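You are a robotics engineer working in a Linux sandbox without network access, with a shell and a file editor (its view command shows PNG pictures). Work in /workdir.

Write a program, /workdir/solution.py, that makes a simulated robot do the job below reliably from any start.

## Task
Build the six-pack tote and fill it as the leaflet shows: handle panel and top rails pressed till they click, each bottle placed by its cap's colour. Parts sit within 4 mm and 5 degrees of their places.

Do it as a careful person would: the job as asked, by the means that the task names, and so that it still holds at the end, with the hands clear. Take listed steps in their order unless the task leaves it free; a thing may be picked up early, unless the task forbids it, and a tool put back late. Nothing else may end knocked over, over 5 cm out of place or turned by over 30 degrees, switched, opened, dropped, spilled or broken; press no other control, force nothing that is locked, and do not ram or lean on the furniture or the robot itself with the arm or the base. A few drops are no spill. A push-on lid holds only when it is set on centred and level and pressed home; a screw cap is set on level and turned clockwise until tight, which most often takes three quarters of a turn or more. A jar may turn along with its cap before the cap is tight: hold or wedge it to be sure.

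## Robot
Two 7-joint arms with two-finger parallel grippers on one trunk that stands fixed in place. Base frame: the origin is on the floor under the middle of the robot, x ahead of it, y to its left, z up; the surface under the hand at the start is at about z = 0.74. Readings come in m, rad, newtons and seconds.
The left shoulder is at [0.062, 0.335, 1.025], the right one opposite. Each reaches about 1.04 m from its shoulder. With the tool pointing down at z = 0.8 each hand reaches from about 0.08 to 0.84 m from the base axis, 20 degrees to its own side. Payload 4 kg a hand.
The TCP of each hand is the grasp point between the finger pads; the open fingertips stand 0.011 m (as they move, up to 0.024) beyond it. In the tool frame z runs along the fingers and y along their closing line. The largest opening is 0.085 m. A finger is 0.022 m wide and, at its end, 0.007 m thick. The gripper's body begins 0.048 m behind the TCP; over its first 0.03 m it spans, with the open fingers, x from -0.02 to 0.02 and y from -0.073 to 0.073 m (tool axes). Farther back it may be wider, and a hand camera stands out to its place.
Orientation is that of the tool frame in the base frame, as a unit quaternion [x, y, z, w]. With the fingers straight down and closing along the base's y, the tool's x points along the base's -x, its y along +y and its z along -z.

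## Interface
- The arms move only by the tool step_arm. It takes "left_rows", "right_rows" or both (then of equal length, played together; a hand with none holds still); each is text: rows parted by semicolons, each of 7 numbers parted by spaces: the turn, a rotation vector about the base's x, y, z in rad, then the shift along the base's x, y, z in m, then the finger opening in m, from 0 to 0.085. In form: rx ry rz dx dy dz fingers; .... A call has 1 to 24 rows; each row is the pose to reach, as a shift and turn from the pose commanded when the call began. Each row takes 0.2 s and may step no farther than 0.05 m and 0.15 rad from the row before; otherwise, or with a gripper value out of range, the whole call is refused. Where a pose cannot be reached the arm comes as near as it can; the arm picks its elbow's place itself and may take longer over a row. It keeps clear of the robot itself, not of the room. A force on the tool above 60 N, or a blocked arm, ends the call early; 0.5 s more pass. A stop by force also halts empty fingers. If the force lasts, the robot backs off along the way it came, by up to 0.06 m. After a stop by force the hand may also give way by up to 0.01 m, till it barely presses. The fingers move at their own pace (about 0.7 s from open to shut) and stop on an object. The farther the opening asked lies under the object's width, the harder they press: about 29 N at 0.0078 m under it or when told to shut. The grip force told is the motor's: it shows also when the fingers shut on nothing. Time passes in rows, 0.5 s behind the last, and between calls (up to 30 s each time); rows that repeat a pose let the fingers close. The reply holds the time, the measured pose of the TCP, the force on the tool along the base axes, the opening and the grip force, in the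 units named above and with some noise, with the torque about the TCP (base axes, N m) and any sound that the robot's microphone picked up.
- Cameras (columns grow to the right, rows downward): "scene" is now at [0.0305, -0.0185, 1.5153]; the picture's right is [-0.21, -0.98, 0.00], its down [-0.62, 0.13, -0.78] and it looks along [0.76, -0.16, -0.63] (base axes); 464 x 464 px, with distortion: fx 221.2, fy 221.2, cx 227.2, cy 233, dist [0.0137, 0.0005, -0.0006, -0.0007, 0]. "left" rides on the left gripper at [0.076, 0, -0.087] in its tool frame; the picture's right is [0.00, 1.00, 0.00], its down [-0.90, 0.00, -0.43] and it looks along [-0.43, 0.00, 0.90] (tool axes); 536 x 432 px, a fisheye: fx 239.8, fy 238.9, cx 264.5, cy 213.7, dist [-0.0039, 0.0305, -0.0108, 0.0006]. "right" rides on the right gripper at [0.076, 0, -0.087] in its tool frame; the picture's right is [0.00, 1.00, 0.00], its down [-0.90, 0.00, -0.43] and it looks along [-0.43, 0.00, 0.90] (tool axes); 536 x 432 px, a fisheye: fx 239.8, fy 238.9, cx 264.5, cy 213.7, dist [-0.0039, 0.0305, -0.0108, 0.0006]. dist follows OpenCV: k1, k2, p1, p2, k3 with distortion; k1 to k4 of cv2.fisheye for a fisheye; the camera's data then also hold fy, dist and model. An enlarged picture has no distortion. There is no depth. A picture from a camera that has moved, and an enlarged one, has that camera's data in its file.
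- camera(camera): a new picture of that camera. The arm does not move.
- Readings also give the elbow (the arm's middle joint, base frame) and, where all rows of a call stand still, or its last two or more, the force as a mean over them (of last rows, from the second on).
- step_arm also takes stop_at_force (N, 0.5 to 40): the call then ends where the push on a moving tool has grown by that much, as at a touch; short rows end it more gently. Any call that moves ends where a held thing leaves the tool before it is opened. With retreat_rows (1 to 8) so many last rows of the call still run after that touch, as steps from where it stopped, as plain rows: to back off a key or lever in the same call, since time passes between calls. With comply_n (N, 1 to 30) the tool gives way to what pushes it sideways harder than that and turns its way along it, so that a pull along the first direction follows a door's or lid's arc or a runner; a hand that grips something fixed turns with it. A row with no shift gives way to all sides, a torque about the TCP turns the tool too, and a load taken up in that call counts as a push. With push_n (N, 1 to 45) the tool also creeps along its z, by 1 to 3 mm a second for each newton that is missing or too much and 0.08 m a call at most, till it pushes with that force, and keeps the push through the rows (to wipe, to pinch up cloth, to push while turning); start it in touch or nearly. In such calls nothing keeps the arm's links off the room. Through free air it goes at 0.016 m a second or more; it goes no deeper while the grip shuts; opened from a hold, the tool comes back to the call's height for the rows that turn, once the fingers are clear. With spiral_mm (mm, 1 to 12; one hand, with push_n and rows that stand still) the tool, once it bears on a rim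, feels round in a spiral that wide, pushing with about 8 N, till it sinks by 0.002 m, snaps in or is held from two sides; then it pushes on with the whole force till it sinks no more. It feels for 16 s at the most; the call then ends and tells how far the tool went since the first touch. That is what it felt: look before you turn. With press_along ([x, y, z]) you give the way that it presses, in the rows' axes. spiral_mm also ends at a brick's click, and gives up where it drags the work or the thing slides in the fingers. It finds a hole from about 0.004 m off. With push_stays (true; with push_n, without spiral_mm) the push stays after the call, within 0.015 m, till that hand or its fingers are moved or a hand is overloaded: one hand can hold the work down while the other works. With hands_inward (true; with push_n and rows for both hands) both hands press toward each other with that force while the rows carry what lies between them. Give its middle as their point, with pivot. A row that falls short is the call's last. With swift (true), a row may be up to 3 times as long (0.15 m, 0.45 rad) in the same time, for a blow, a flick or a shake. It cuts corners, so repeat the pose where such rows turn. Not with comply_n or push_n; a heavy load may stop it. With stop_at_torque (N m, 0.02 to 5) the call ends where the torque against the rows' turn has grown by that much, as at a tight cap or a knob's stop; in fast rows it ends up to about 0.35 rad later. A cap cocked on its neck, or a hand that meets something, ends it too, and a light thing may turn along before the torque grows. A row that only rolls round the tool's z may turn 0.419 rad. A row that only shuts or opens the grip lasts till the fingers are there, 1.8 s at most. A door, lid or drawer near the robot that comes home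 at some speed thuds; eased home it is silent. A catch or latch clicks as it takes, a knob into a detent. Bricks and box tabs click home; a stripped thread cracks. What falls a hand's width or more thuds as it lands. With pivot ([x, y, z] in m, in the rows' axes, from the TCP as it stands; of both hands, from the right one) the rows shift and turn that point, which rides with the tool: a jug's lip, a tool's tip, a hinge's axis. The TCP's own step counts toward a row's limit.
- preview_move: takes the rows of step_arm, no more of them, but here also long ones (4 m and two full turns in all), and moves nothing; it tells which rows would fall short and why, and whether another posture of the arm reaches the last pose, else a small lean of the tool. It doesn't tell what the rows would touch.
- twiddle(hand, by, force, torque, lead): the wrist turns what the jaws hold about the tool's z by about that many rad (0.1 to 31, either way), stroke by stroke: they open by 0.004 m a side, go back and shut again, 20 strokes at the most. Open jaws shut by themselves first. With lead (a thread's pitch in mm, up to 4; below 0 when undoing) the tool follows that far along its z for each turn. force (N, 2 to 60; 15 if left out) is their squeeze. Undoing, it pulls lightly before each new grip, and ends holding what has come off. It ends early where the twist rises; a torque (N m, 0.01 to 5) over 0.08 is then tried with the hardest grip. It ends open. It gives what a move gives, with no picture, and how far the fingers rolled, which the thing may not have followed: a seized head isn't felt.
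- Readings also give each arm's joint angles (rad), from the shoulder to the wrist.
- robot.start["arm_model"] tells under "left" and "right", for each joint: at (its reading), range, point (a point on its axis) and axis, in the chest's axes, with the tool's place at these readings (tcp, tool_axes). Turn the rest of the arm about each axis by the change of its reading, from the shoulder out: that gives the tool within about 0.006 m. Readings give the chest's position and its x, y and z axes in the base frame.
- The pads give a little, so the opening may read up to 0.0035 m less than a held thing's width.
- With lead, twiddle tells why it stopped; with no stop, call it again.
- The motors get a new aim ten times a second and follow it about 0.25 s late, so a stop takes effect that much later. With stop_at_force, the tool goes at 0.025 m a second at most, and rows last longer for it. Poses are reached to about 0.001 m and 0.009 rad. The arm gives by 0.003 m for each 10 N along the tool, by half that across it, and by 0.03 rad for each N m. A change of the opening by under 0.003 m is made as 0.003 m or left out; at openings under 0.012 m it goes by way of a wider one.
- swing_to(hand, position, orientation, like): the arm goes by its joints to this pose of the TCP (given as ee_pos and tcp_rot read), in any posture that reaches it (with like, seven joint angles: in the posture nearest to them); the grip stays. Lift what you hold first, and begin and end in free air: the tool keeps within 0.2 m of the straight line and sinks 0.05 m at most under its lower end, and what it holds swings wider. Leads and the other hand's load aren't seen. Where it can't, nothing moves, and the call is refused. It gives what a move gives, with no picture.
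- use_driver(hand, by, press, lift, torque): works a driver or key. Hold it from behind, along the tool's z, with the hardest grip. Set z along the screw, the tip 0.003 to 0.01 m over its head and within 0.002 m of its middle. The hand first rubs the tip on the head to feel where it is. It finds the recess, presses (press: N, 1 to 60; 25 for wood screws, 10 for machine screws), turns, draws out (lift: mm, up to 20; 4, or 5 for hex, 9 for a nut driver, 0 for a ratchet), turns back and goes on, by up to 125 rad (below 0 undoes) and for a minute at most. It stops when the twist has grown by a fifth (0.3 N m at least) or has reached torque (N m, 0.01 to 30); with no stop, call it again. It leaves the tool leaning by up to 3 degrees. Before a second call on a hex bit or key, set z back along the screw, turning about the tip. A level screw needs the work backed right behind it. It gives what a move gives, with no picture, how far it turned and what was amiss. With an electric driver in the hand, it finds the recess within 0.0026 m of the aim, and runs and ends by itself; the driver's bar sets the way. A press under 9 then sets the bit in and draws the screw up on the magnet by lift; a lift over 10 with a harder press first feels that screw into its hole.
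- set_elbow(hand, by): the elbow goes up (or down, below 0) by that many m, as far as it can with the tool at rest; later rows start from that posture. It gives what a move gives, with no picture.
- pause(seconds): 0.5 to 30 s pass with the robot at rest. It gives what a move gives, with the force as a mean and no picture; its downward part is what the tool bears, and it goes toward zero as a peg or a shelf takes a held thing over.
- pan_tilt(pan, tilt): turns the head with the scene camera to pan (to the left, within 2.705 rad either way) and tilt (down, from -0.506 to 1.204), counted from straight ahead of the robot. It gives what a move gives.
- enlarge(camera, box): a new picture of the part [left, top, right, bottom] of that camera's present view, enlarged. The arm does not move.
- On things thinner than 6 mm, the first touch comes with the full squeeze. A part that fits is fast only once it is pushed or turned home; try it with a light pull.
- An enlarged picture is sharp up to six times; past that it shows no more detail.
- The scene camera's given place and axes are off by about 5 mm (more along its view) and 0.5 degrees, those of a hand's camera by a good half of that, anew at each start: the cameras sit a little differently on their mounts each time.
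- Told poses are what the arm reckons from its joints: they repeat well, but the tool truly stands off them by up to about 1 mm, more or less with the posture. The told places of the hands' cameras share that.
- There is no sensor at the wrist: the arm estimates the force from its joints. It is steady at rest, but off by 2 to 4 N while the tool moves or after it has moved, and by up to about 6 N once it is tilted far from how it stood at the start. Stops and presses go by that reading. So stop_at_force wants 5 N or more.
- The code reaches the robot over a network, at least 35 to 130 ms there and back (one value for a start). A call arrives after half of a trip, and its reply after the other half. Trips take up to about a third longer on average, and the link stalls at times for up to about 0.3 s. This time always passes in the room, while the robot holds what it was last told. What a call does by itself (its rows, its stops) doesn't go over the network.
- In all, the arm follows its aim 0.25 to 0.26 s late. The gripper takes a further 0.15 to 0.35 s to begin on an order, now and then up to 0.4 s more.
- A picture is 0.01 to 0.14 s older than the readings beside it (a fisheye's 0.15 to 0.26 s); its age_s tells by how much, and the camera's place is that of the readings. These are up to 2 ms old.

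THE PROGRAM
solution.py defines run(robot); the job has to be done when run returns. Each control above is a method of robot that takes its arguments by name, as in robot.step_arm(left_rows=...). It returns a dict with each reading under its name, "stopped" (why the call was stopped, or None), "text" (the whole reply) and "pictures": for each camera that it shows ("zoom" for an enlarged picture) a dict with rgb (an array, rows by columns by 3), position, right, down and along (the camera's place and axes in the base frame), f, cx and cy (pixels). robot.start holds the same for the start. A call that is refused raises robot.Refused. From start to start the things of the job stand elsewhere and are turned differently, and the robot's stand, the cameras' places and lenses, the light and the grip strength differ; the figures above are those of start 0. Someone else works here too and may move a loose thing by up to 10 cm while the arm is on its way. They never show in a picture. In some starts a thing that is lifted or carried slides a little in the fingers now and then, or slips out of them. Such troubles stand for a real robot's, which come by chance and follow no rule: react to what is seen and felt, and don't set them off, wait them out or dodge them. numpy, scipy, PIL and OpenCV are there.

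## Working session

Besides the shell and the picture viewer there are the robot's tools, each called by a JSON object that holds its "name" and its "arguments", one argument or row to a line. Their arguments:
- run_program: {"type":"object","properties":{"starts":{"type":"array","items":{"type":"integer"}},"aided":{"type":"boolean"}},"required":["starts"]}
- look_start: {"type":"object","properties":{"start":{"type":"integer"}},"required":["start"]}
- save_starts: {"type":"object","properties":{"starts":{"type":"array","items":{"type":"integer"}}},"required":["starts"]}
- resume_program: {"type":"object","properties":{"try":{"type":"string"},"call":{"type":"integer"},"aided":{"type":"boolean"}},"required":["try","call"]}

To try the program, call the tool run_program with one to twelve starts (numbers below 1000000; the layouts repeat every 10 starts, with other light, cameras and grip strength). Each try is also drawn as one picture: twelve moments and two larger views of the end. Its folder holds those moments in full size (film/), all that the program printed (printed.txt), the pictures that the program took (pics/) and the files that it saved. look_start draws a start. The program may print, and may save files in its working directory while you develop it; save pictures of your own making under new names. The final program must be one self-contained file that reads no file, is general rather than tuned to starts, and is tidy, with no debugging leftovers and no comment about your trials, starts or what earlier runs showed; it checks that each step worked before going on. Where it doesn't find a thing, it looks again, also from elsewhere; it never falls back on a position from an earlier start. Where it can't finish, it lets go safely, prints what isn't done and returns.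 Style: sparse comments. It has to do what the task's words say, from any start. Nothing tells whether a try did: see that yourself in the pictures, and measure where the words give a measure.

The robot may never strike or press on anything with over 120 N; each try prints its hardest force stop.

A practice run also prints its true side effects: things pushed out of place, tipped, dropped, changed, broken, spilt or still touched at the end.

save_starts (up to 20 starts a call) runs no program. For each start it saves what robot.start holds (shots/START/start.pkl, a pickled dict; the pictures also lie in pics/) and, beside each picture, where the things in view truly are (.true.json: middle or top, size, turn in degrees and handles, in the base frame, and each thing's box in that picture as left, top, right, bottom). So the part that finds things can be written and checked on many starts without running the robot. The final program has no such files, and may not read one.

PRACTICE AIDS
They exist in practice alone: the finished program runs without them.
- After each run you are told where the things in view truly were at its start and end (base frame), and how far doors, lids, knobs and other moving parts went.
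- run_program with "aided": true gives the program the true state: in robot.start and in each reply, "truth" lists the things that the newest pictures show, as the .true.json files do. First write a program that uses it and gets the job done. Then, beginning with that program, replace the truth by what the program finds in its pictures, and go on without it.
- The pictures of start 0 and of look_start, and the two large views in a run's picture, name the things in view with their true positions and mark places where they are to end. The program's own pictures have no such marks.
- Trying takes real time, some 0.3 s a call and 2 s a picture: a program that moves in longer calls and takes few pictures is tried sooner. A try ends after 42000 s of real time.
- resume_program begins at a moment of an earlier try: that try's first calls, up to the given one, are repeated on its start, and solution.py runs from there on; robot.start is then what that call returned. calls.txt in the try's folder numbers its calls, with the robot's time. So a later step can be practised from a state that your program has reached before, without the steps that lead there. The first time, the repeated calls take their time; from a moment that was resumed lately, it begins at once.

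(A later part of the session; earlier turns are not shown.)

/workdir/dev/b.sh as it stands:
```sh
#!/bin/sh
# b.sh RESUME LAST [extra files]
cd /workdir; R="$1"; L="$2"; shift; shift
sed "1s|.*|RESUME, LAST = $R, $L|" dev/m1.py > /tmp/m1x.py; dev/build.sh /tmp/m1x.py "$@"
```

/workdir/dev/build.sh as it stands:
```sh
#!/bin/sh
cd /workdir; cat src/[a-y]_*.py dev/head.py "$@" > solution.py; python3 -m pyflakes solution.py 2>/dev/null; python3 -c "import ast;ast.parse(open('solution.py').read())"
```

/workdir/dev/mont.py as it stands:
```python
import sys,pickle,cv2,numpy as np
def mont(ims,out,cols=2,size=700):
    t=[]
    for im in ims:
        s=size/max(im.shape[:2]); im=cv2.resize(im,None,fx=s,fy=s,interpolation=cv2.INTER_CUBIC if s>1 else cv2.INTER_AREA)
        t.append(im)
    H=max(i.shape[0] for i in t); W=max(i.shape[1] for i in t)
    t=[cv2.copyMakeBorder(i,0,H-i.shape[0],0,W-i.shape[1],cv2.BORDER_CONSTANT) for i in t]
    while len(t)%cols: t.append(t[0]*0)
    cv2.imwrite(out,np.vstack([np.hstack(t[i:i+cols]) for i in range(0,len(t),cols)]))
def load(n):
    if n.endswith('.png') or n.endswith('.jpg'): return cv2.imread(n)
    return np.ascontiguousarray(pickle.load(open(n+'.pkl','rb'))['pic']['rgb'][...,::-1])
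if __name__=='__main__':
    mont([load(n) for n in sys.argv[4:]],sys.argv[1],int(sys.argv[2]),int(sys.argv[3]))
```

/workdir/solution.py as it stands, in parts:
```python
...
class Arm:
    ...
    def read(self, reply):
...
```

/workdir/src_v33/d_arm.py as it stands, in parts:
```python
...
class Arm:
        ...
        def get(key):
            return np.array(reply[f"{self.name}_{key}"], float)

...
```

```bash
cd /workdir; cat > /tmp/seq.py <<'E'
import sys,re,glob,os,json
for d in sys.argv[1:]:
    L=[l.split() for l in open(d+'/calls.txt')]
    pics=sorted(((int(os.path.basename(f).split('_')[0]),os.path.basename(f).split('_')[1][:-4]) for f in glob.glob(d+'/pics/*.png')))
    pics=[p for p in pics if p[0]>0]
    s=''; k=0
    for l in L:
        n=l[3]
        if n in('camera','enlarge'):
            c=pics[k][1][0] if k<len(pics) else '?'; k+=1
            s+= {'l':'L','r':'R','s':'S','z':'z'}.get(c,'?')
        else: s+={'step_arm':'.','set_elbow':'','swing_to':'W','pan_tilt':'T','pause':'P'}.get(n,'#')
    s=re.sub(r'\.+',lambda m:'%d'%len(m[0]),s)
    print(d[-3:],len(L),len(pics),k,s.count('W'),s.count('P'),s.count('S'))
    if os.environ.get('V'): print(s)
E
python3 /tmp/seq.py runs/049_start16?; V=1 python3 /tmp/seq.py runs/049_start165 runs/049_start162; sed -n 1,200p src/d_arm.py
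```

```text
160 1154 414 414 3 0 2
161 1190 418 418 5 0 2
162 1233 430 430 5 0 2
163 1090 392 392 6 0 2
164 1172 389 389 5 0 2
165 1085 380 380 4 0 2
166 1215 445 445 8 0 2
167 1200 432 432 4 0 2
168 1139 398 398 5 0 2
169 1168 404 404 5 0 2
165 1085 380 380 4 0 2
1W1WSTSzz3L3L1L3R4R1R1zzzzzzzzzzzzzzzzzzzzzzz4Lz8L4z2Rz5zzzz4Rz5zzzz2Rz8R3zz3Lz11zLR1zzz3zLR2zLR6z1W1Lz10zLR1zzz2zLR2zLR5z3Lz9zLR4zzz5zLR2zLR5z3Lz9zLR1zzz4zLR2zLR5z2Lz11zLR4zzz7zLR2zLR2zLR6z2zR5zR1z4Rz10zLR4zzR5zLR2zLR2zLR8z4Rz9zLR4zzR7zLR2zLR2zLR4z4Rz10zLR1zzR7zLR1zLR2zLR5z4Rz11zLR4zzR6zLR1zLR2zLR4z3Rz11zLR4zzR6zLR1zLR2zLR6z3Rz11zLR3zzR7zLR1zLR2zLR4z3Rz9zLR1zzR2zLR2zLR4z2zR7zR1z4Lz10zLR2zLz2zLR2zLR6z3zR5zR3z3Lz7zLR4zLz6zLR2zLR5z3Rz10zLR4zzR6zLR2zLR6z4Rz9zLR4zzz6zLR2zLR6z3Rz12zLR4zzR6zLR2zLR3W3z3Lz8zLR4zzz6zLR2zLR7z3Lz9zLR4zLz6zLR2zLR6zzzz3L4R1
162 1233 430 430 5 0 2
1W1WSTSzz2L4L1L4R4R1R1zzzzzzzzzzzzzzzzzzzzzzzzzzz2Rz10R1z2Rz8R1z2Rz5zzzzzz3Rz8R1zzz3Lz13zLR4zzz5zLR2zLR7zz1W1Lz11zLR2zzz5zLR2zLR7zz3Lz12zLR3zzz3zLR2zLR6z3Lz10zLR4zLz5zLR2zLR7z1W1Lz10zLR4zzz6zLR2zLR2zLR5z2zR5zR1z4Rz10zLR2zzR5zLR1zLR3zzR7zLR1zLR1zzR4zLR2zLR2zLR7z4Rz10zLR2zzR7zLR2zLR2zLR5zz4Rz11zLR4zzR7zLR1zLR2zLR6z4Rz11zzzzz3L4R1z2z3R1z4Rz4zR11zR2zLR6zL4zLR4zLz5zLR1zLR2zLR3z3Rz11zLR3zzR7zLR1zLR2zLR6z3Rz12zLR4zzR7zLR1zLR2zLR4zz2Rz11zLR4zzR2zLR2zLR5zz2zR5zR1z4Rz10zLR4zzR4zLR2zLR6z3zR6zR3z3Lz10zLR4zLz6zLR2zLR6z3Rz11zLR4zzz4zLR2zLR6z3Rz12zLR3zzz6zLR2zLR6z1W1Rz13zLR4zzR6zLR2zLR8z3Lz9zLR2zzz6zLR2zLR7z3Lz9zLR1zLz6zLR2zLR5zzzz3L4R1
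# ---------------------------------------------------------------- arms

WIDE = 0.085
UPPER_ARM, FOREARM, LONGEST, SHORTEST = 0.421, 0.3145, 0.725, 0.3
OUTWARD = 40
LIMB = Shape().solid([(55 * np.cos(a), 55 * np.sin(a), z) for a in np.arange(6) * np.pi / 3 for z in (-205, 205)])


def limb(a, b):
    """A link of an arm from a to b."""
    along = unit(b - a)
    side = unit(np.cross(along, [0.3, 0.5, 0.81]))
    return LIMB, pose((a + b) / 2, np.array([side, np.cross(along, side), along]).T)


class Arm:
    def __init__(self, robot, name):
        self.robot, self.name = robot, name
        self.side = 1 if name == "left" else -1
        model, chest = robot.start["arm_model"][name], np.array(robot.start["chest position"])
        self.shoulder = np.array(model["point"][1]) + chest
        self.hand_length = np.linalg.norm(np.subtract(model["point"][5], model["tcp"]))
        self.opening, self.heard = WIDE, []
        self.load = self.hold = self.held_width = None
        self.rest = pose((0.47, 0.77 * self.side, 1.12), pointing(42 * self.side, 18))
        self.read(robot.start)
        self.aim = self.T

    def read(self, reply):
        def get(key):
            return np.array(reply[f"{self.name}_{key}"], float)

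        self.T = pose(get("ee_pos"), Rotation.from_quat(get("tcp_rot")).as_matrix())
        self.q, self.force, self.elbow = get("joint angles"), get("ft_force"), get("elbow")
        self.width, self.squeeze = float(get("gripper_width")), float(get("grasp_force"))
        if self.load:
            self.load.T = self.T @ self.hold
        self.heard += [line for line in reply["text"].lower().splitlines() if "sound" in line or "heard" in line]
        return reply

    def wrist(self, T):
        return T[:3, 3] - self.hand_length * T[:3, 2]

    def forearm(self, wrist, swivel):
        """The forearm's axes for a place of the wrist."""
        x, y, z = wrist - self.shoulder
        distance = math.hypot(x, y, z)
        fold = math.acos(max(-1, min(1, (distance ** 2 + FOREARM ** 2 - UPPER_ARM ** 2) / (2 * distance * FOREARM))))
        return about(2, math.atan2(y, x)) @ about(1, -math.asin(z / distance)) @ about(0, -self.side * swivel * DEG) @ about(1, fold)

    def tool(self, wrist, roll, bend, spin, swivel=0):
        """The tool pose for a place of the wrist and its three angles."""
        R = self.forearm(wrist, swivel) @ about(0, self.side * roll) @ about(1, np.pi / 2 + bend) @ about(2, np.pi + self.side * spin)
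        return pose(wrist + self.hand_length * R[:, 2], R)

    def posture(self, T, swivel=0):
        """The wrist's distance, the elbow's place and the joint angles at a tool pose, with the elbow up or swivelled out."""
        wrist, forearm = self.wrist(T) - self.shoulder, self.forearm(self.wrist(T), swivel)
        upper, A = wrist - FOREARM * forearm[:, 0], forearm.T @ T[:3, :3]
        swing, lift = math.atan2(upper[1], upper[0]), math.atan2(math.hypot(*upper[:2]), upper[2])
        hinge = forearm[:, 1] @ about(2, swing) @ about(1, lift)
        return math.hypot(*wrist), self.shoulder + upper, [
            -self.side * swing, lift, self.side * math.atan2(-hinge[0], hinge[1]), math.acos(min(1, upper @ forearm[:, 0] / UPPER_ARM)),
            self.side * math.atan2(A[1, 2], -A[2, 2]), math.acos(max(-1, min(1, A[0, 2]))), -self.side * math.atan2(A[0, 1], A[0, 0])]

    def slack(self, T, swivel=0):
        """How far inside its reach the arm stays at a tool pose, clear of the trunk, its joints' ends and their dead points."""
        distance, elbow, (_, lift, _, _, roll, bend, spin) = self.posture(T, swivel)
        forward = swivel or (elbow - self.shoulder)[:2] @ (self.wrist(T) - self.shoulder)[:2]
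        spare = min(2.4 - abs(roll), bend - 0.3, 1.95 - bend, 2.85 - abs(spin), (160 - abs(self.twist(T))) * DEG,
                    2 * math.copysign(lift, forward) - 0.16)
        x, y, _ = self.wrist(T) * (1, self.side, 1)
        return min(LONGEST - distance, distance - SHORTEST, 0.15 * spare, max(x - 0.18 + 0.2 * min(y + 0.1, 0), y - 0.25))

    def stretch(self, T):
        """The mean lever of elbow, wrist and hand about the shoulder."""
        return sum(math.hypot(*(point - self.shoulder)[:2]) for point in (self.posture(T)[1], self.wrist(T), T[:3, 3])) / 3

    def swivel(self, T):
        """How far out the elbow should stand at a tool pose."""
        slack = self.slack(T)
        return OUTWARD if slack < 0.025 and self.slack(T, OUTWARD) > slack + 0.01 else 0

    def pieces(self, T=None):
        """The hand and the arm, where they are or would be at a tool pose."""
        T, elbow = (self.T, self.elbow) if T is None else (T, self.posture(T)[1])
        return hand_at(T, self.width) + [limb(self.shoulder, elbow), limb(elbow, self.wrist(T))]

    def elbow_room(self, T, obstacles, most):
        """How far the forearm stays off the obstacles at a tool pose, up to most."""
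        return gap([limb(self.posture(T, self.swivel(T))[1], self.wrist(T))], obstacles, most + 0.015) - 0.015

    def bearing(self, point):
        out = point - self.shoulder
        return math.atan2(out[1], out[0]) / DEG

    def twist(self, T):
        """How far the hand is turned from heading straight away from the shoulder."""
        return wrap(math.atan2(T[0, 1], -T[1, 1]) / DEG - self.bearing(self.wrist(T)))

    def way(self, A, B, shares):
        """Poses on the line from A to B, turning the way round that the wrist allows."""
        a, b = (self.bearing(self.wrist(T)) + self.twist(T) for T in (A, B))
        A, B = pose(A[:3, 3], turn("z", -a) @ A[:3, :3]), pose(B[:3, 3], turn("z", -b) @ B[:3, :3])
        steps = [(between(A, B, s), a + s * (b - a)) for s in shares]
        return [pose(T[:3, 3], turn("z", heading) @ T[:3, :3]) for T, heading in steps]

    def length(self, A, B):
        """The length of a move, with three radians counted as a metre."""
        steps = self.way(A, B, np.linspace(0, 1, 5))
        return max(apart(A, B)[0] * MM, sum(apart(a, b)[1] for a, b in zip(steps, steps[1:])) * DEG / 3)

    def send(self, poses, **options):
        """One call through these poses; tells why it stopped, if it did."""
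        rows = [[*Rotation.from_matrix(T[:3, :3] @ self.aim[:3, :3].T).as_rotvec(), *(T[:3, 3] - self.aim[:3, 3]),
                 self.opening] for T in poses]
        text = "; ".join(" ".join(f"{x:.5f}" for x in row) for row in rows)
        reply = self.read(self.robot.step_arm(**{self.name + "_rows": text}, **options))
        stopped = reply["stopped"] or ("out of reach" if "out of reach" in reply["text"] else None)
        self.aim = self.T if stopped else poses[-1]
        if self.load and (self.held_width - self.width > (1.2 * MM if self.load.round else self.held_width / 2)
                          or "left the tool" in str(stopped)):
            note("DROP", self.load.name, self.load.T, self.width / MM)
            raise Slipped(self)
        return stopped

    def move(self, *targets, speed=0.04, **options):
        """Goes straight from target to target, easing in and out; speed is in m a row."""
        poses, last = [], self.aim
        for target in targets:
            count = int(self.length(last, target) / speed + 0.999)
            steps = np.r_[0.5, np.ones(count - 1), 0.5] if count * speed > 0.011 and count > (speed < 0.01) else np.ones(max(count, 1))
            poses += self.way(last, target, np.cumsum(steps) / steps.sum())
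            last = target
        for part in np.array_split(np.array(poses), (len(poses) + 21) // 22):
            stopped = self.send(part, **options)
            if stopped:
                return stopped

    def raise_elbow(self):
        if np.linalg.norm(self.elbow - self.posture(self.T)[1]) > 0.06 and not self.swivel(self.T):
            self.read(self.robot.set_elbow(hand=self.name, by=0.3))

    @property
    def arrived(self):
        distance, angle = apart(self.T, self.aim)
        return distance < 4 and angle < 2

    @property
    def resting(self):
        return apart(self.aim, self.rest)[0] < 5

    def resync(self):
        """Takes the pose at rest as the aim, after a call that has shifted it."""
        self.send([self.aim] * 3)
        self.aim = self.T

    @property
    def flipped(self):
        return self.q[1] < 0 or self.q[5] < 0.1

    @property
    def wound(self):
        return self.flipped or abs(self.q[2]) > 1.2

    def carry(self, *places, **options):
        """Brings the load through these poses, keeping the present gap between aim and tool."""
        return self.move(*[T @ inv(self.load.T) @ self.aim for T in places], **options)

    def grip(self, opening):
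        self.opening = opening
        self.send([self.aim] * 2)
        return self.width

    def seize(self, thing, grasp, width):
        """Closes the fingers on a thing of this width; tells whether they hold it."""
        if abs(self.grip(0) - width) > (6 if thing.round else 3) * MM:
            return False
        hold = inv(self.T) @ thing.T
        self.load, self.held_width = thing, self.width
        self.hold = pose((0, -apply(hold, grasp[:3, 3])[1], 0)) @ hold
        return True

    def swing(self, T, swivel=0):
        quat = Rotation.from_matrix(T[:3, :3]).as_quat()
        self.read(self.robot.swing_to(hand=self.name, position=T[:3, 3].tolist(), orientation=quat.tolist(),
                                      like=self.posture(T, swivel)[2]))
        self.aim = self.T
```

```bash
cd /workdir; V=1 python3 /tmp/seq.py runs/049_start16[01346789]
```

```text
160 1154 414 414 3 0 2
1W1WSTSzz3L1L1L5R4R1R1zzzzzzzzzzzzzzzzzzzzzzz2Rz8R1zz2Rz5zzzzzzz3Rz8R1zzzz4Lz13zLR2zzz3zLR2zLR8zz4Lz11zLR4zzz6zLR1zLR4zzz2zLR2zLR5zz3Rz12zLR1zzz2zLR2zLR7zz3Lz11zLR3zzz3zLR2zLR7zz2Lz13zLR1zzz7zLR2zLR2zLR4zz2zR6zR1zz2Rz10zLR4zzR7zLR2zLR2zLR7zz2Rz11zLR4zzR7zLR2zLR2zLR5zz4Rz10zLR2zzR7zLR1zLR2zLR8zz4Rz15zLR4zzR4zLR1zLR2zLR4zz6zz6zz6zz4Rz10zLR4zzR7zLR1zLR2zLR7zz3Rz11zLR4zzz7zLR1zLR2zLR3zz2Rz10zLR2zzz6zLR2zLR4zz2zR5zR1zz2Rz10zLR4zzR5zLR2zLR4zz3zR5zR3zz3Rz10zLR4zzR6zLR2zLR6zz3Rz9zLR4zzz6zLR2zLR4zz4Rz10zLR2zzz6zLR2zLR3W3zz3Lz10zLR4zLz6zLR2zLR5zz3Lz9zLR1zLz6zLR2zLR5zz3Lz10zLR4zLz5zLR2zLR6zz3L4R1
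161 1190 418 418 5 0 2
1W1WSTSzz3L1L1L4R4R1R1zzzzzzzzzzzzzzzzzzzzzzz4Lz8L4zz4Rz5zzz4Rz5zzzzzzz4Rz6zzz2Rz8R1zzzz3Lz10zLR4zzz2zLR2zLR5zz3Lz11zLR1zzz5zLR2zLR5zz4Rz11zLR2zzR5zLR2zLR7zz3Lz11zLR4zzz5zLR2zLR7zz2Lz10zLR4zzz7zLR2zLR2zLR4zz2zR6zR1zz4Rz11zLR4zzR7zLR2zLR2zLR4W4zz4Rz10zLR4zzR4zLR2zLR2zLR5zz4Rz10zLR4zzR7zLR1zLR2zLR7zz4Rz12zLR4zzR7zLR1zLR2zLR5zz3Rz11zLR1zzR7zLR1zLR4zzR6zLR1zLR2zLR4W3zz3Rz12zLR4zzR7zLR1zLR2zLR5zz4Rz10zLR4zzR4zLR2zLR4zz2zR7zR1zz4Lz8zLR4zLz3zLR2zLR4zz3zR6zR3zz3Lz8zLR3zLz6zLR2zLR6zz3Rz9zLR3zzR6zLR2zLR4zz3Rz13zLR4zzz6zLR2zLR3W3zz3Rz13zLR4zzR3zLR2zLR6zz3Lz9zLR4zLz6zLR2zLR5zz3Lz12zLR4zLz6zLR2zLR6zz3L4R1
163 1090 392 392 6 0 2
1W1WSTSzz2L3L1L3R4R1R1zzzzzzzz1Lz1zzzzzzzzzzzzzzzzz2Rz8R1z2Rz5zzzzz3Lz11zLR4zzz5zLR2zLR5z1W1Lz9zLR2zzz2zLR2zLR4z4Rz12zLR1zzR3zLR2zLR7z4Lz11zLR4zzz5zLR2zLR7z1W1Lz11zLR4zzz7zLR2zLR2zLR7z2zR5zR1z2Rz10zLR4zzR7zLR2zLR2zLR5z4Rz11zLR4zzR7zLR2zLR2zLR7z4Rz10zLR4zzR4zLR1zLR2zLR3W4z4Rz12zLR4zzR6zLR1zLR2zLR4z4Rz9zLR4zzR7zLR1zLR2zLR1W1z4Rz10zLR4zzR4zLR1zLR2zLR4z2Rz1zzzz4Rz8zLR4zzR5zLR2zLR4z2zR9zR1z4Lz11zLR2zLz2zLR2zLR4z3zR8zR3z3Lz8zLR4zLz6zLR2zLR5z3Rz9zLR4zzR4zLR2zLR4zzzz3Rz11zLR4zzz6zLR2zLR6zzzz3Rz13zLR2zzR6zLR2zLR5zzzz3Lz10zLR2zzz6zLR2zLR7zzzz3Lz11zLR1zLz6zLR2zLR5zzzz3L4R1
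164 1172 389 389 5 0 2
1W1WSTSzz3L1L1L5R4R1R1zzzzzzzzzzzzzzzzzzzzzzz2Rz11R1z4Rz6zzzz4Rz6zz2Rz8R3zz3Lz11zLR3zzz3zLR2zLR6z1W1Lz10zLR4zzz5zLR2zLR5z3Rz12zLR2zzz2zLR2zLR7z3Rz11zLR3zzz4zLR2zLR5z1W1Lz9zLR4zzz7zLR2zLR2zLR5z2zR6zR1z4Rz11zLR4zzR7zLR1zLR1zzR7zLR2zLR2zLR7zR3zR4z4Rz12zLR4zzR6zLR2zLR2zLR8z4Rz11zLR4zzR7zLR1zLR2zLR6z4Rz20zLR2zzR7zLR1zLR2zLR14z4Rz8zLR4zzR7zLR1zLR2zLR4z4Rz12zLR4zzR5zLR1zLR2zLR4z2Rz11zLR4zzR2zLR2zLR5z2zR5zR1z4Rz10zLR4zzR3zLR2zLR4z3zR7zR3z3Lz8zLR3zLz5zLR2zLR5z3Rz11zLR4zzz4zLR2zLR7z4Rz11zLR3zzz3zLR2zLR5z1W1Rz14zLR4zzR6zLR2zLR8z3Lz19zLR4zLz6zLR2zLR8z3Lz9zLR1zLz6zLR2zLR6zz3L4R1
166 1215 445 445 8 0 2
1W1WSTSzz2L3L1L3R4R1R1zzzzzzzzzzzzzzzzzzzzzzz2Rz8R4zz4Rz7zzz4Rz8zzzzzzzzz3Rz2zzzzzzz3Rz2zzzzzzz3Rz6zzz3Rz6zzz4Rz8R3zzzz4Lz11zLR1zzz5zLR2zLR5zz1W1Lz13zLR2zzz2zLR2zLR6zz4Rz11zLR2zzz6zLR1zLR1zzR5zLR2zLR7zz3Lz11zLR2zzz5zLR2zLR7zz1W1Lz11zLR4zzz7zLR2zLR2zLR4zz2zR8zR1zz4Rz11zLR4zzR7zLR2zLR2zLR3W4zz4Rz10zLR2zzR7zLR2zLR2zLR3zz3Rz12zLR3zzR5zLR1zLR2zLR3W4zz3Rz14zLR1zzR4zLR1zLR2zLR3W1zz3Rz11zLR4zzR6zLR1zLR2zLR6zz3Rz11zLR4zzR5zLR1zLR2zLR4zz4Rz9zLR4zzz5zLR2zLR3zz2zR6zR1zz4Rz8zLR4zzR5zLR2zLR4zz3zR7zR3zz3Lz9zLR4zLz6zLR2zLR5zz3Rz9zLR2zzR6zLR2zLR4zz3Rz9zLR4zzz6zLR2zLR6zz4Rz10zLR4zzz4zLR2zLR5zz3Lz11zLR1zLz6zLR2zLR7zz1W1Lz9zLR4zLz6zLR2zLR5zzzz3L4R1
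167 1200 432 432 4 0 2
1W1WSTSzz3L3L1L5R4R1R1zzzzzzzzzzzzzzzzzzzzzzzzz2Rz11R1zz2Rz6zzz3Rz5zzzzzzz3Rz6zzz2Rz8R1zzzz4Lz12zzzzzzzzz1L2R1zzzzz3Rz4zR7zLR4zzz5zLR2zLR3zz3Lz9zLR4zzz3zLR2zLR4zz4Rz10zzzzzz1L2R1zz3Lz4zL5zLR4zzz5zLR2zLR5zz3Lz9zLR1zzz5zLR2zLR5zz2Lz11zLR4zzz5zLR2zLR2zLR4zz2zR6zR1zz4Rz10zLR4zzR7zLR2zLR2zLR4zz4Rz10zLR2zzR6zLR2zLR2zLR5zz4Rz9zLR4zzR7zLR1zLR2zLR4z4Rz11zLR4zzR4zLR1zLR2zLR5z4Rz9zLR1zzR5zLR1zLR2zLR4z2Rz12zLR4zzR7zLR1zLR2zLR4z4Rz11zLR4zzR5zLR2zLR4z2zR6zR1z2Rz11zLR4zzR5zLR2zLR5z3zR7zR3z3Lz9zLR2zLz6zLR2zLR5z3Rz12zLR4zzz6zLR2zLR4z3Rz10zLR4zzz5zLR2zLR3W3z1W1Rz14zLR4zzR6zLR2zLR8z3Lz20zLR4zzz3zLR2zLR8z3Lz10zLR4zLz6zLR2zLR6zz3L4R1
168 1139 398 398 5 0 2
1W1WSTSzz2L1L1L3R4R1R1zzzzzzzzzzzzzzzzzzzzz2Rz10R2z2Rz6zz2Rz5zzzz2Rz6zz2Rz8R1zz3Lz11zLR4zzz5zLR2zLR7z1W1Lz9zLR4zzz5zLR2zLR4z4Lz8zLR4zzz5zLR2zLR5z4Lz9zLR1zzz4zLR2zLR5zz1W1Lz11zLR4zzz5zLR2zLR2zLR7z2zR7zR1zz2Rz13zLR4zzR7zLR2zLR2zLR8zz2Rz12zLR4zzR4zLR2zLR2zLR7z2Rz10zLR4zzR7zLR1zLR2zLR4W4zz2Rz11zLR2zzR7zLR1zLR2zLR3z4Rz10zLR4zzR4zLR1zLR2zLR6zz4Rz13zLR4zzR7zLR1zLR2zLR5zz4Rz10zLR4zzR3zLR2zLR3z2zR7zR1zz4Lz7zzzz4Lz11zLR4zLz5zLR2zLR5zz3zL7zL2zz3Rz8zLR1zzR6zLR2zLR4z3Rz10zLR4zzR4zLR2zLR4z4Rz9zLR4zzz6zLR2zLR6zz3Lz8zLR4zzz6zLR2zLR5zz3Lz11zLR4zLz4zLR2zLR5zz3Lz9zLR4zLz5zLR2zLR6zzzz3L4R1
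169 1168 404 404 5 0 2
1W1WSTSzz2L4L1L3R4R1R1zzzzzzzzzzzzzzzzzzzzzzzzzz3Rz13R1z2Rz5zzzzz2Rz8R1z2Rz5zzzz2Rz8R1zz3Lz13zLR1zzz5zLR2zLR8z1W1Lz10zLR3zzz5zLR2zLR4z3Lz10zLR1zzz4zLR2zLR5z3Lz11zLR2zzz2zLR2zLR7z1W1Lz11zLR4zzz7zLR2zLR2zLR4z2zR6zR1z4Rz10zLR2zzR7zLR1zLR1zzR7zLR1zLR2zzR4zLR2zLR2zLR8z4Rz10zLR4zzR7zLR2zLR2zLR5z4Rz11zLR4zzR7zLR1zLR2zLR7z4Rz13zLR1zzR4zLR1zLR2zLR5z4Rz10zLR4zzR7zLR1zLR2zLR7z4Rz10zLR3zzR4zLR1zLR2zLR3z4Rz9zLR3zzR2zLR2zLR4z2zR7zR1z2Rz12zLR4zzR2zLR2zLR7z3zR5zR3z3Lz7zLR4zLz4zLR2zLR5z3Rz11zLR4zzz6zLR2zLR6z3Rz12zLR4zzz6zLR2zLR6z1W1Rz14zLR4zzR6zLR2zLR8z3Lz9zLR2zLz6zLR2zLR7z3Lz10zLR4zLz6zLR2zLR6zz3L4R1
```

```bash
cd /workdir; cat > /tmp/seq2.py <<'E'
import sys,re,glob,os,json
def seq(d):
    L=[l.split() for l in open(d+'/calls.txt')]
    pics=sorted(((int(os.path.basename(f).split('_')[0]),os.path.basename(f).split('_')[1][:-4],f) for f in glob.glob(d+'/pics/*.png')))
    pics=[p for p in pics if p[0]>0]
    toks=[]; k=0
    for l in L:
        n=l[3]
        if n in('camera','enlarge'): toks.append([{'l':'L','r':'R','s':'S','z':'z'}[pics[k][1][0]],pics[k][2],l[0],l[1]]); k+=1
        elif n=='step_arm':
            if toks and toks[-1][1] is None and toks[-1][0].isdigit(): toks[-1][0]=str(int(toks[-1][0])+1)
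            else: toks.append(['1',None,l[0],l[1]])
        elif n!='set_elbow': toks.append([{'swing_to':'W','pan_tilt':'T','pause':'P'}[n],None,l[0],l[1]])
    return toks
def around(d,pat):
    t=seq(d); s=''.join(x[0] for x in t); i=s.index(pat); pos=0; out=[]
    for x in t:
        if i<=pos<i+len(pat): out.append(x)
        pos+=len(x[0])
    return out
if __name__=='__main__':
    o=around(sys.argv[1],sys.argv[2]); print(' '.join('%s@%s/%s'%(x[0],x[2],x[3]) for x in o),file=sys.stderr); print(' '.join(x[1] for x in o if x[1]))
E
A=$(python3 /tmp/seq2.py runs/049_start162 'Rz11zzzzz3L4R1z2z3R1z4Rz'); echo $A | wc -w
B=$(python3 /tmp/seq2.py runs/049_start167 'Lz12zzzzzzzzz1L2R1zzzzz3Rz'); C=$(python3 /tmp/seq2.py runs/049_start167 'Rz10zzzzzz1L2R1zz3Lz'); D=$(python3 /tmp/seq2.py runs/049_start168 'Lz7zzzz4Lz'); 
set -- $A; a="$2 $3 $8 $9"; set -- $B; b="$2 $3 ${12} ${13}"; set -- $C; c="$2 $3 $9 ${10}"; set -- $D; d="$1 $3 $6 $7"; python3 dev/mont.py /tmp/ev.png 4 440 $a $b $c $d
```

```text
15R@592/991.5 z@593/991.6 11@594/992.9 z@605/1017.6 z@606/1017.9 z@607/1018.1 z@608/1018.4 z@609/1022.4 3@610/1026.8 L@613/1032.2 4@614/1036.7 R@618/1044.8 1@619/1048.2 z@620/1067.3 2@621/1071.7 z@623/1076.2 3@624/1080.4 R@627/1087.6 1@628/1091.2 z@629/1108.5 4@630/1117.5 R@634/1124.3 z@635/1124.5
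L@150/276.1 z@151/276.2 12@152/277.5 z@164/304.2 z@165/304.4 z@166/304.5 z@167/304.6 z@168/304.9 z@169/308.1 z@170/308.3 z@171/308.7 z@172/312.5 1@173/317.5 L@174/317.6 2@175/322.7 R@177/327.8 1@178/333.0 z@179/345.7 z@180/345.8 z@181/346.1 z@182/349.0 z@183/349.3 3@184/350.9 R@187/357.0 z@188/357.1
R@276/509.1 z@277/509.3 10@278/510.5 z@288/532.0 z@289/532.2 z@290/532.4 z@291/532.6 z@292/533.0 z@293/534.1 1@294/539.4 L@295/539.5 2@296/544.7 R@298/550.5 1@299/555.4 z@300/565.7 z@301/565.8 3@302/567.2 L@305/575.2 z@306/575.4
L@769/1290.9 z@770/1291.0 7@771/1292.0 z@778/1304.1 z@779/1304.3 z@780/1304.9 z@781/1305.4 4@782/1306.9 L@786/1314.3 z@787/1314.3
```

View /tmp/ev.png

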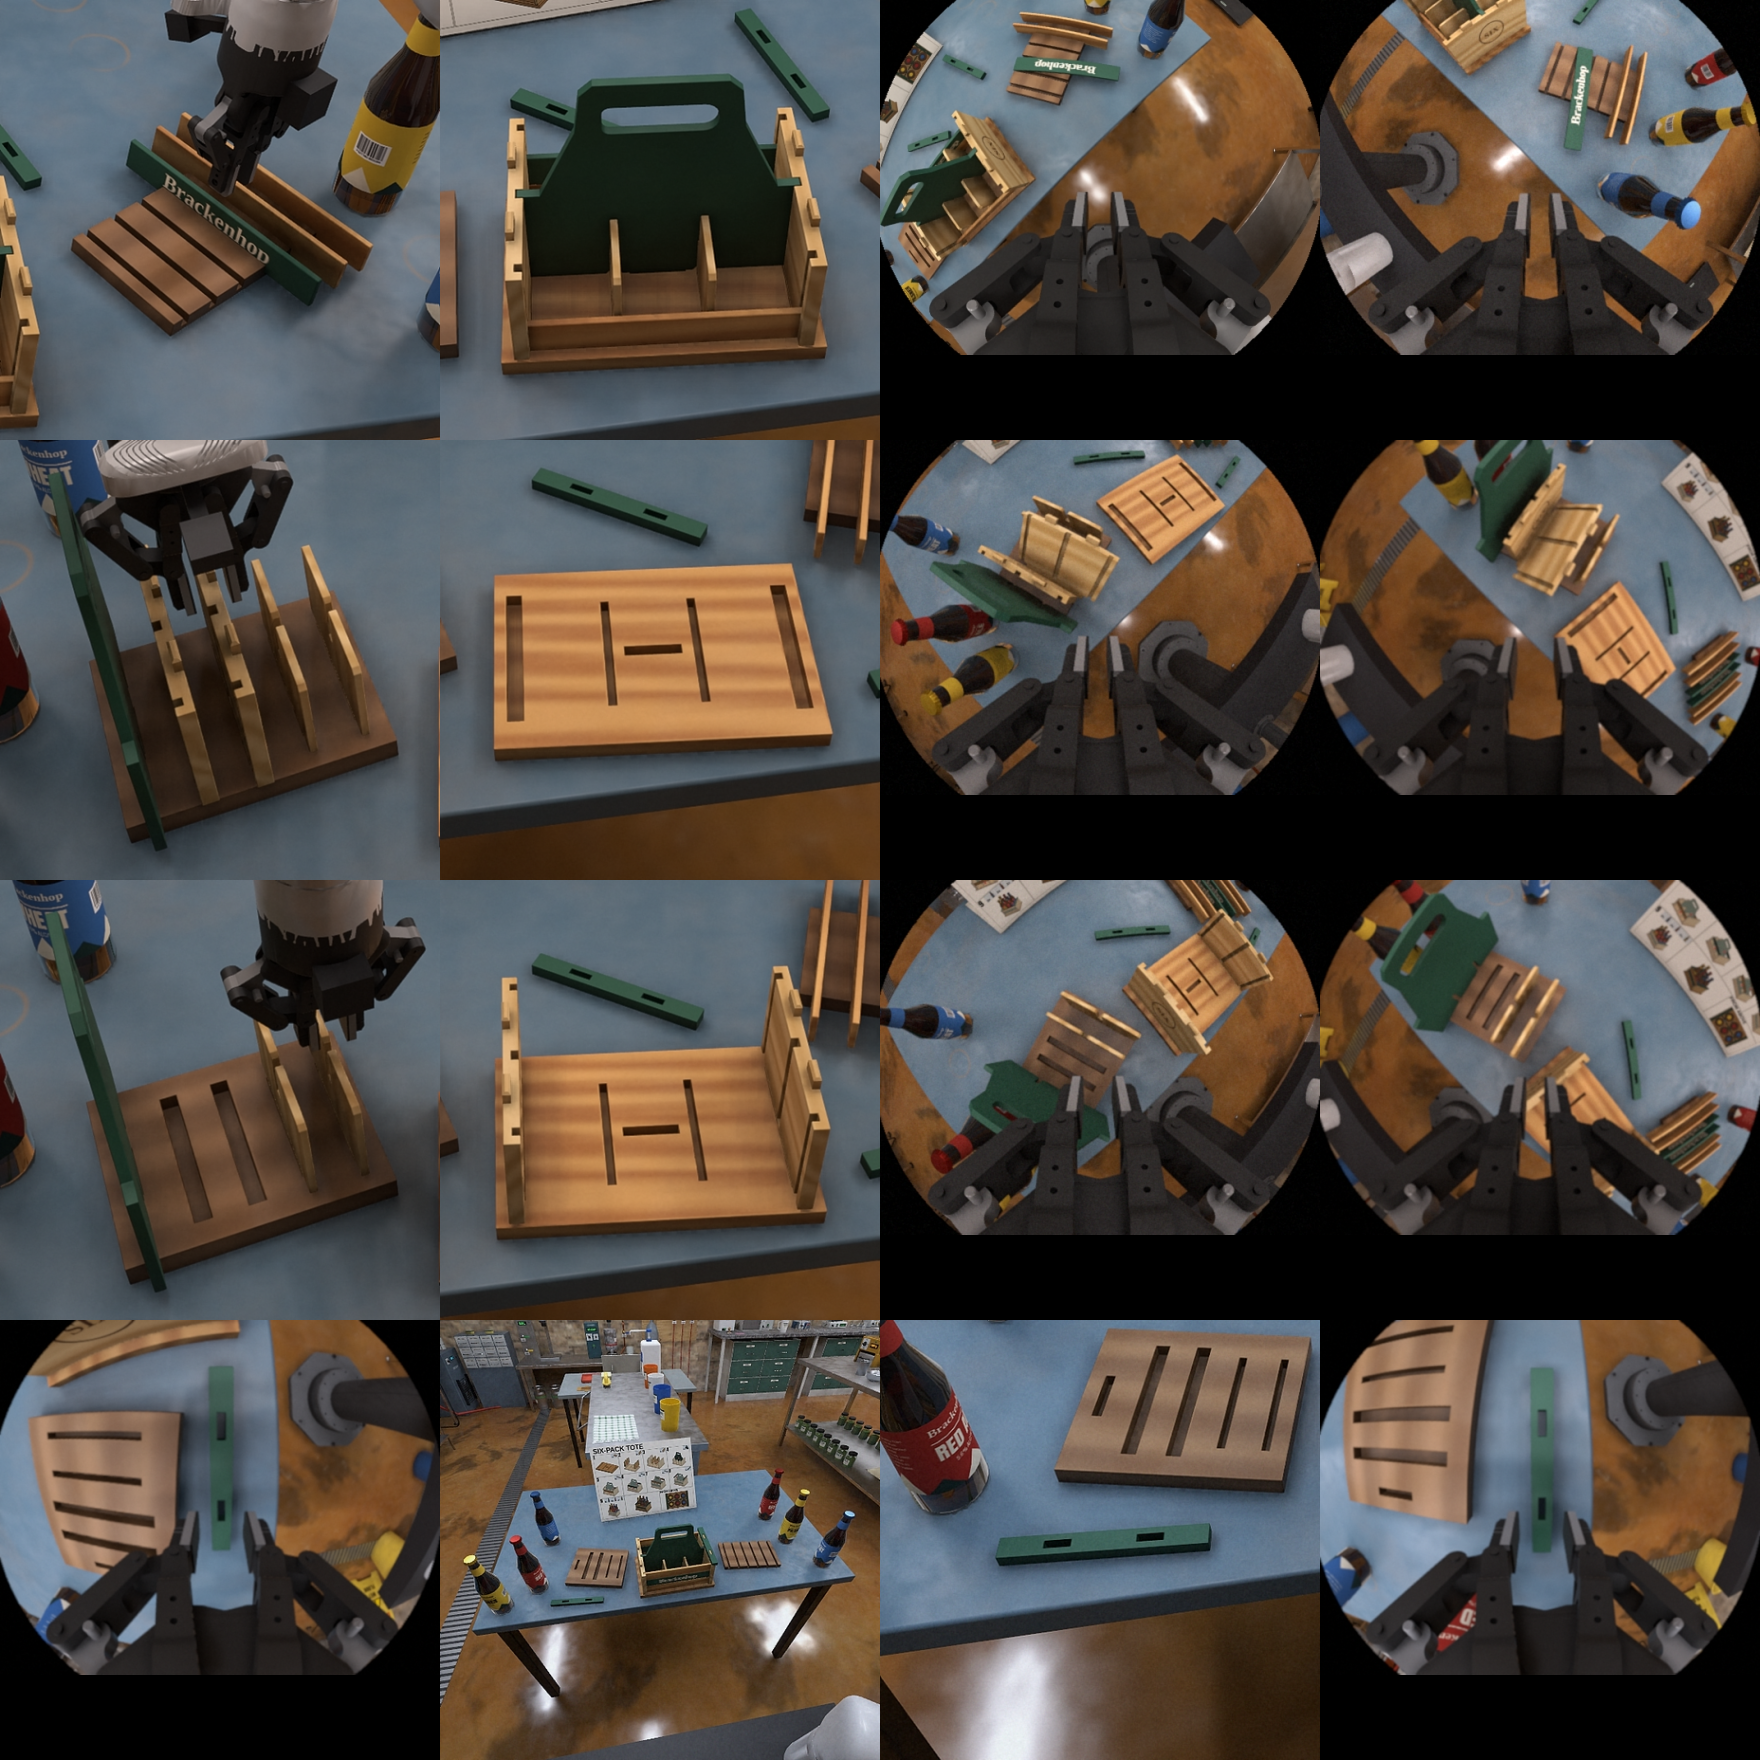

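```bash
cd /workdir; A=$(python3 /tmp/seq2.py runs/049_start160 'zLR4zz6zz6zz6zz4Rz'); B=$(python3 /tmp/seq2.py runs/049_start163 'Rz1zzzz4Rz'); C=$(python3 /tmp/seq2.py runs/049_start166 'Rz8zzzzzzzzz3Rz2zzzzzzz3Rz2zzzzzzz3Rz6zzz'); D=$(python3 /tmp/seq2.py runs/049_start164 'zLR7zR3zR4z'); 
set -- $A; a="$4 $6 $8 ${10}"; set -- $B; b="$1 $2 $4 $7"; set -- $C; c="${12} ${13} ${21} ${30}"; set -- $D; d="$1 $4 $5 $6"; python3 dev/mont.py /tmp/ev.png 4 440 $a $b $c $d; sed -n '/^[0-9]* /p' runs/049_start160/calls.txt | awk '$1>=590 && $1<=640' | tr '\n' ';'
```

```text
590 905.8 s camera;591 909.5 s step_arm;592 912.6 s step_arm;593 913.4 s step_arm;594 918.1 s step_arm;595 918.1 s enlarge;596 918.2 s enlarge;597 920.4 s step_arm;598 923.4 s step_arm;599 924.6 s set_elbow;600 926.1 s step_arm;601 931.5 s set_elbow;602 933.4 s step_arm;603 938.2 s set_elbow;604 941.0 s step_arm;605 941.7 s step_arm;606 941.8 s enlarge;607 941.9 s enlarge;608 943.7 s step_arm;609 946.8 s step_arm;610 948.0 s set_elbow;611 949.6 s step_arm;612 954.6 s set_elbow;613 956.4 s step_arm;614 961.1 s set_elbow;615 963.9 s step_arm;616 964.6 s step_arm;617 964.6 s enlarge;618 964.7 s enlarge;619 966.5 s step_arm;620 969.6 s step_arm;621 970.8 s set_elbow;622 972.6 s step_arm;623 977.9 s set_elbow;624 979.5 s step_arm;625 984.4 s set_elbow;626 987.2 s step_arm;627 987.9 s step_arm;628 988.0 s enlarge;629 988.1 s enlarge;630 989.8 s step_arm;631 992.4 s step_arm;632 994.8 s step_arm;633 995.7 s step_arm;634 995.7 s camera;635 995.8 s enlarge;636 996.9 s step_arm;637 999.2 s step_arm;638 1000.8 s step_arm;639 1003.1 s step_arm;640 1009.9 s step_arm;z@588/905.7 L@589/905.8 R@590/905.8 4@591/909.5 z@595/918.1 z@596/918.2 6@597/920.4 z@606/941.8 z@607/941.9 6@608/943.7 z@617/964.6 z@618/964.7 6@619/966.5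 z@628/988.0 z@629/988.1 4@630/989.8 R@634/995.7 z@635/995.8
R@656/1139.5 z@657/1139.7 1@658/1145.3 z@659/1145.5 z@660/1146.0 z@661/1146.6 z@662/1146.8 4@663/1148.3 R@667/1155.1 z@668/1155.3
R@97/160.8 z@98/161.0 8@99/162.1 z@107/178.9 z@108/179.1 z@109/179.9 z@110/180.1 z@111/180.3 z@112/181.2 z@113/181.4 z@114/181.9 z@115/182.1 3@116/183.8 R@120/192.9 z@121/193.0 2@122/196.2 z@124/200.0 z@125/200.2 z@126/200.4 z@127/201.3 z@128/201.4 z@129/202.0 z@130/202.1 3@131/203.8 R@134/210.0 z@135/210.1 2@136/214.0 z@138/217.9 z@139/218.1 z@140/218.2 z@141/219.2 z@142/219.4 z@143/219.9 z@144/220.1 3@145/221.9 R@148/228.2 z@149/228.3 6@150/229.4 z@156/243.4 z@157/243.5 z@158/243.7
z@437/710.9 L@438/710.9 R@439/711.0 7@440/714.8 z@447/723.9 R@448/723.9 3@449/725.7 z@452/729.5 R@453/729.5 4@454/730.9 z@458/737.2
```

View /tmp/ev.png

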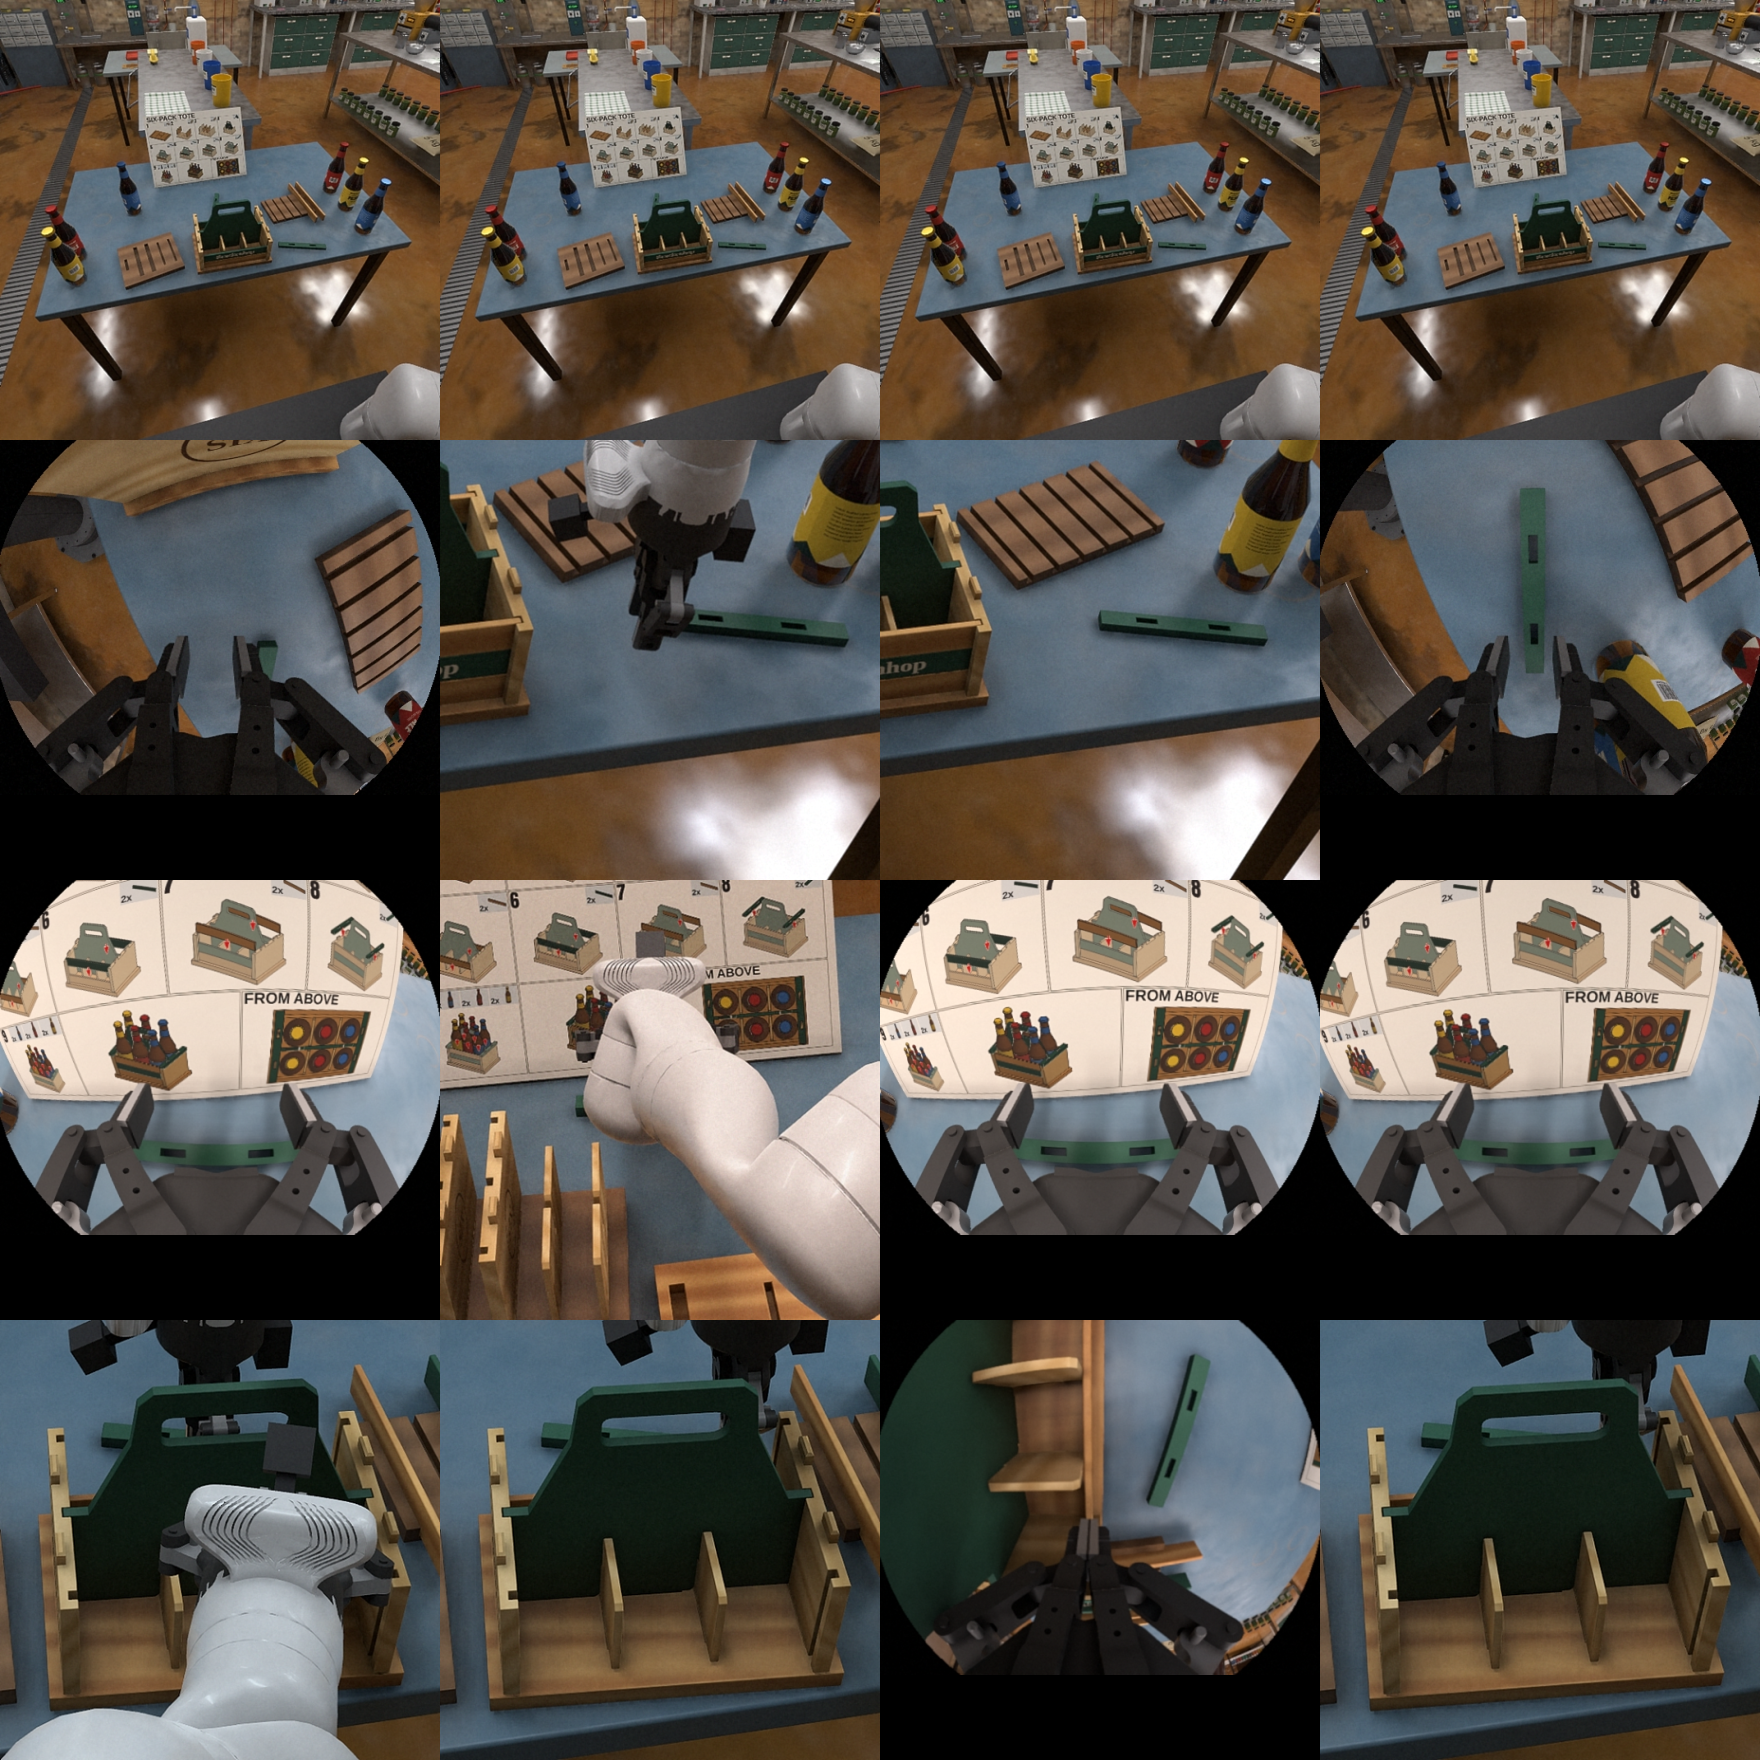

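```bash
cd /workdir; df -h . | tail -1; du -sh runs; dev/b.sh None 99; python3 -c "import ast;ast.parse(open('solution.py').read())"
```

```text
/dev/vda        252G   22G   60G  27% /
21G	runs
```

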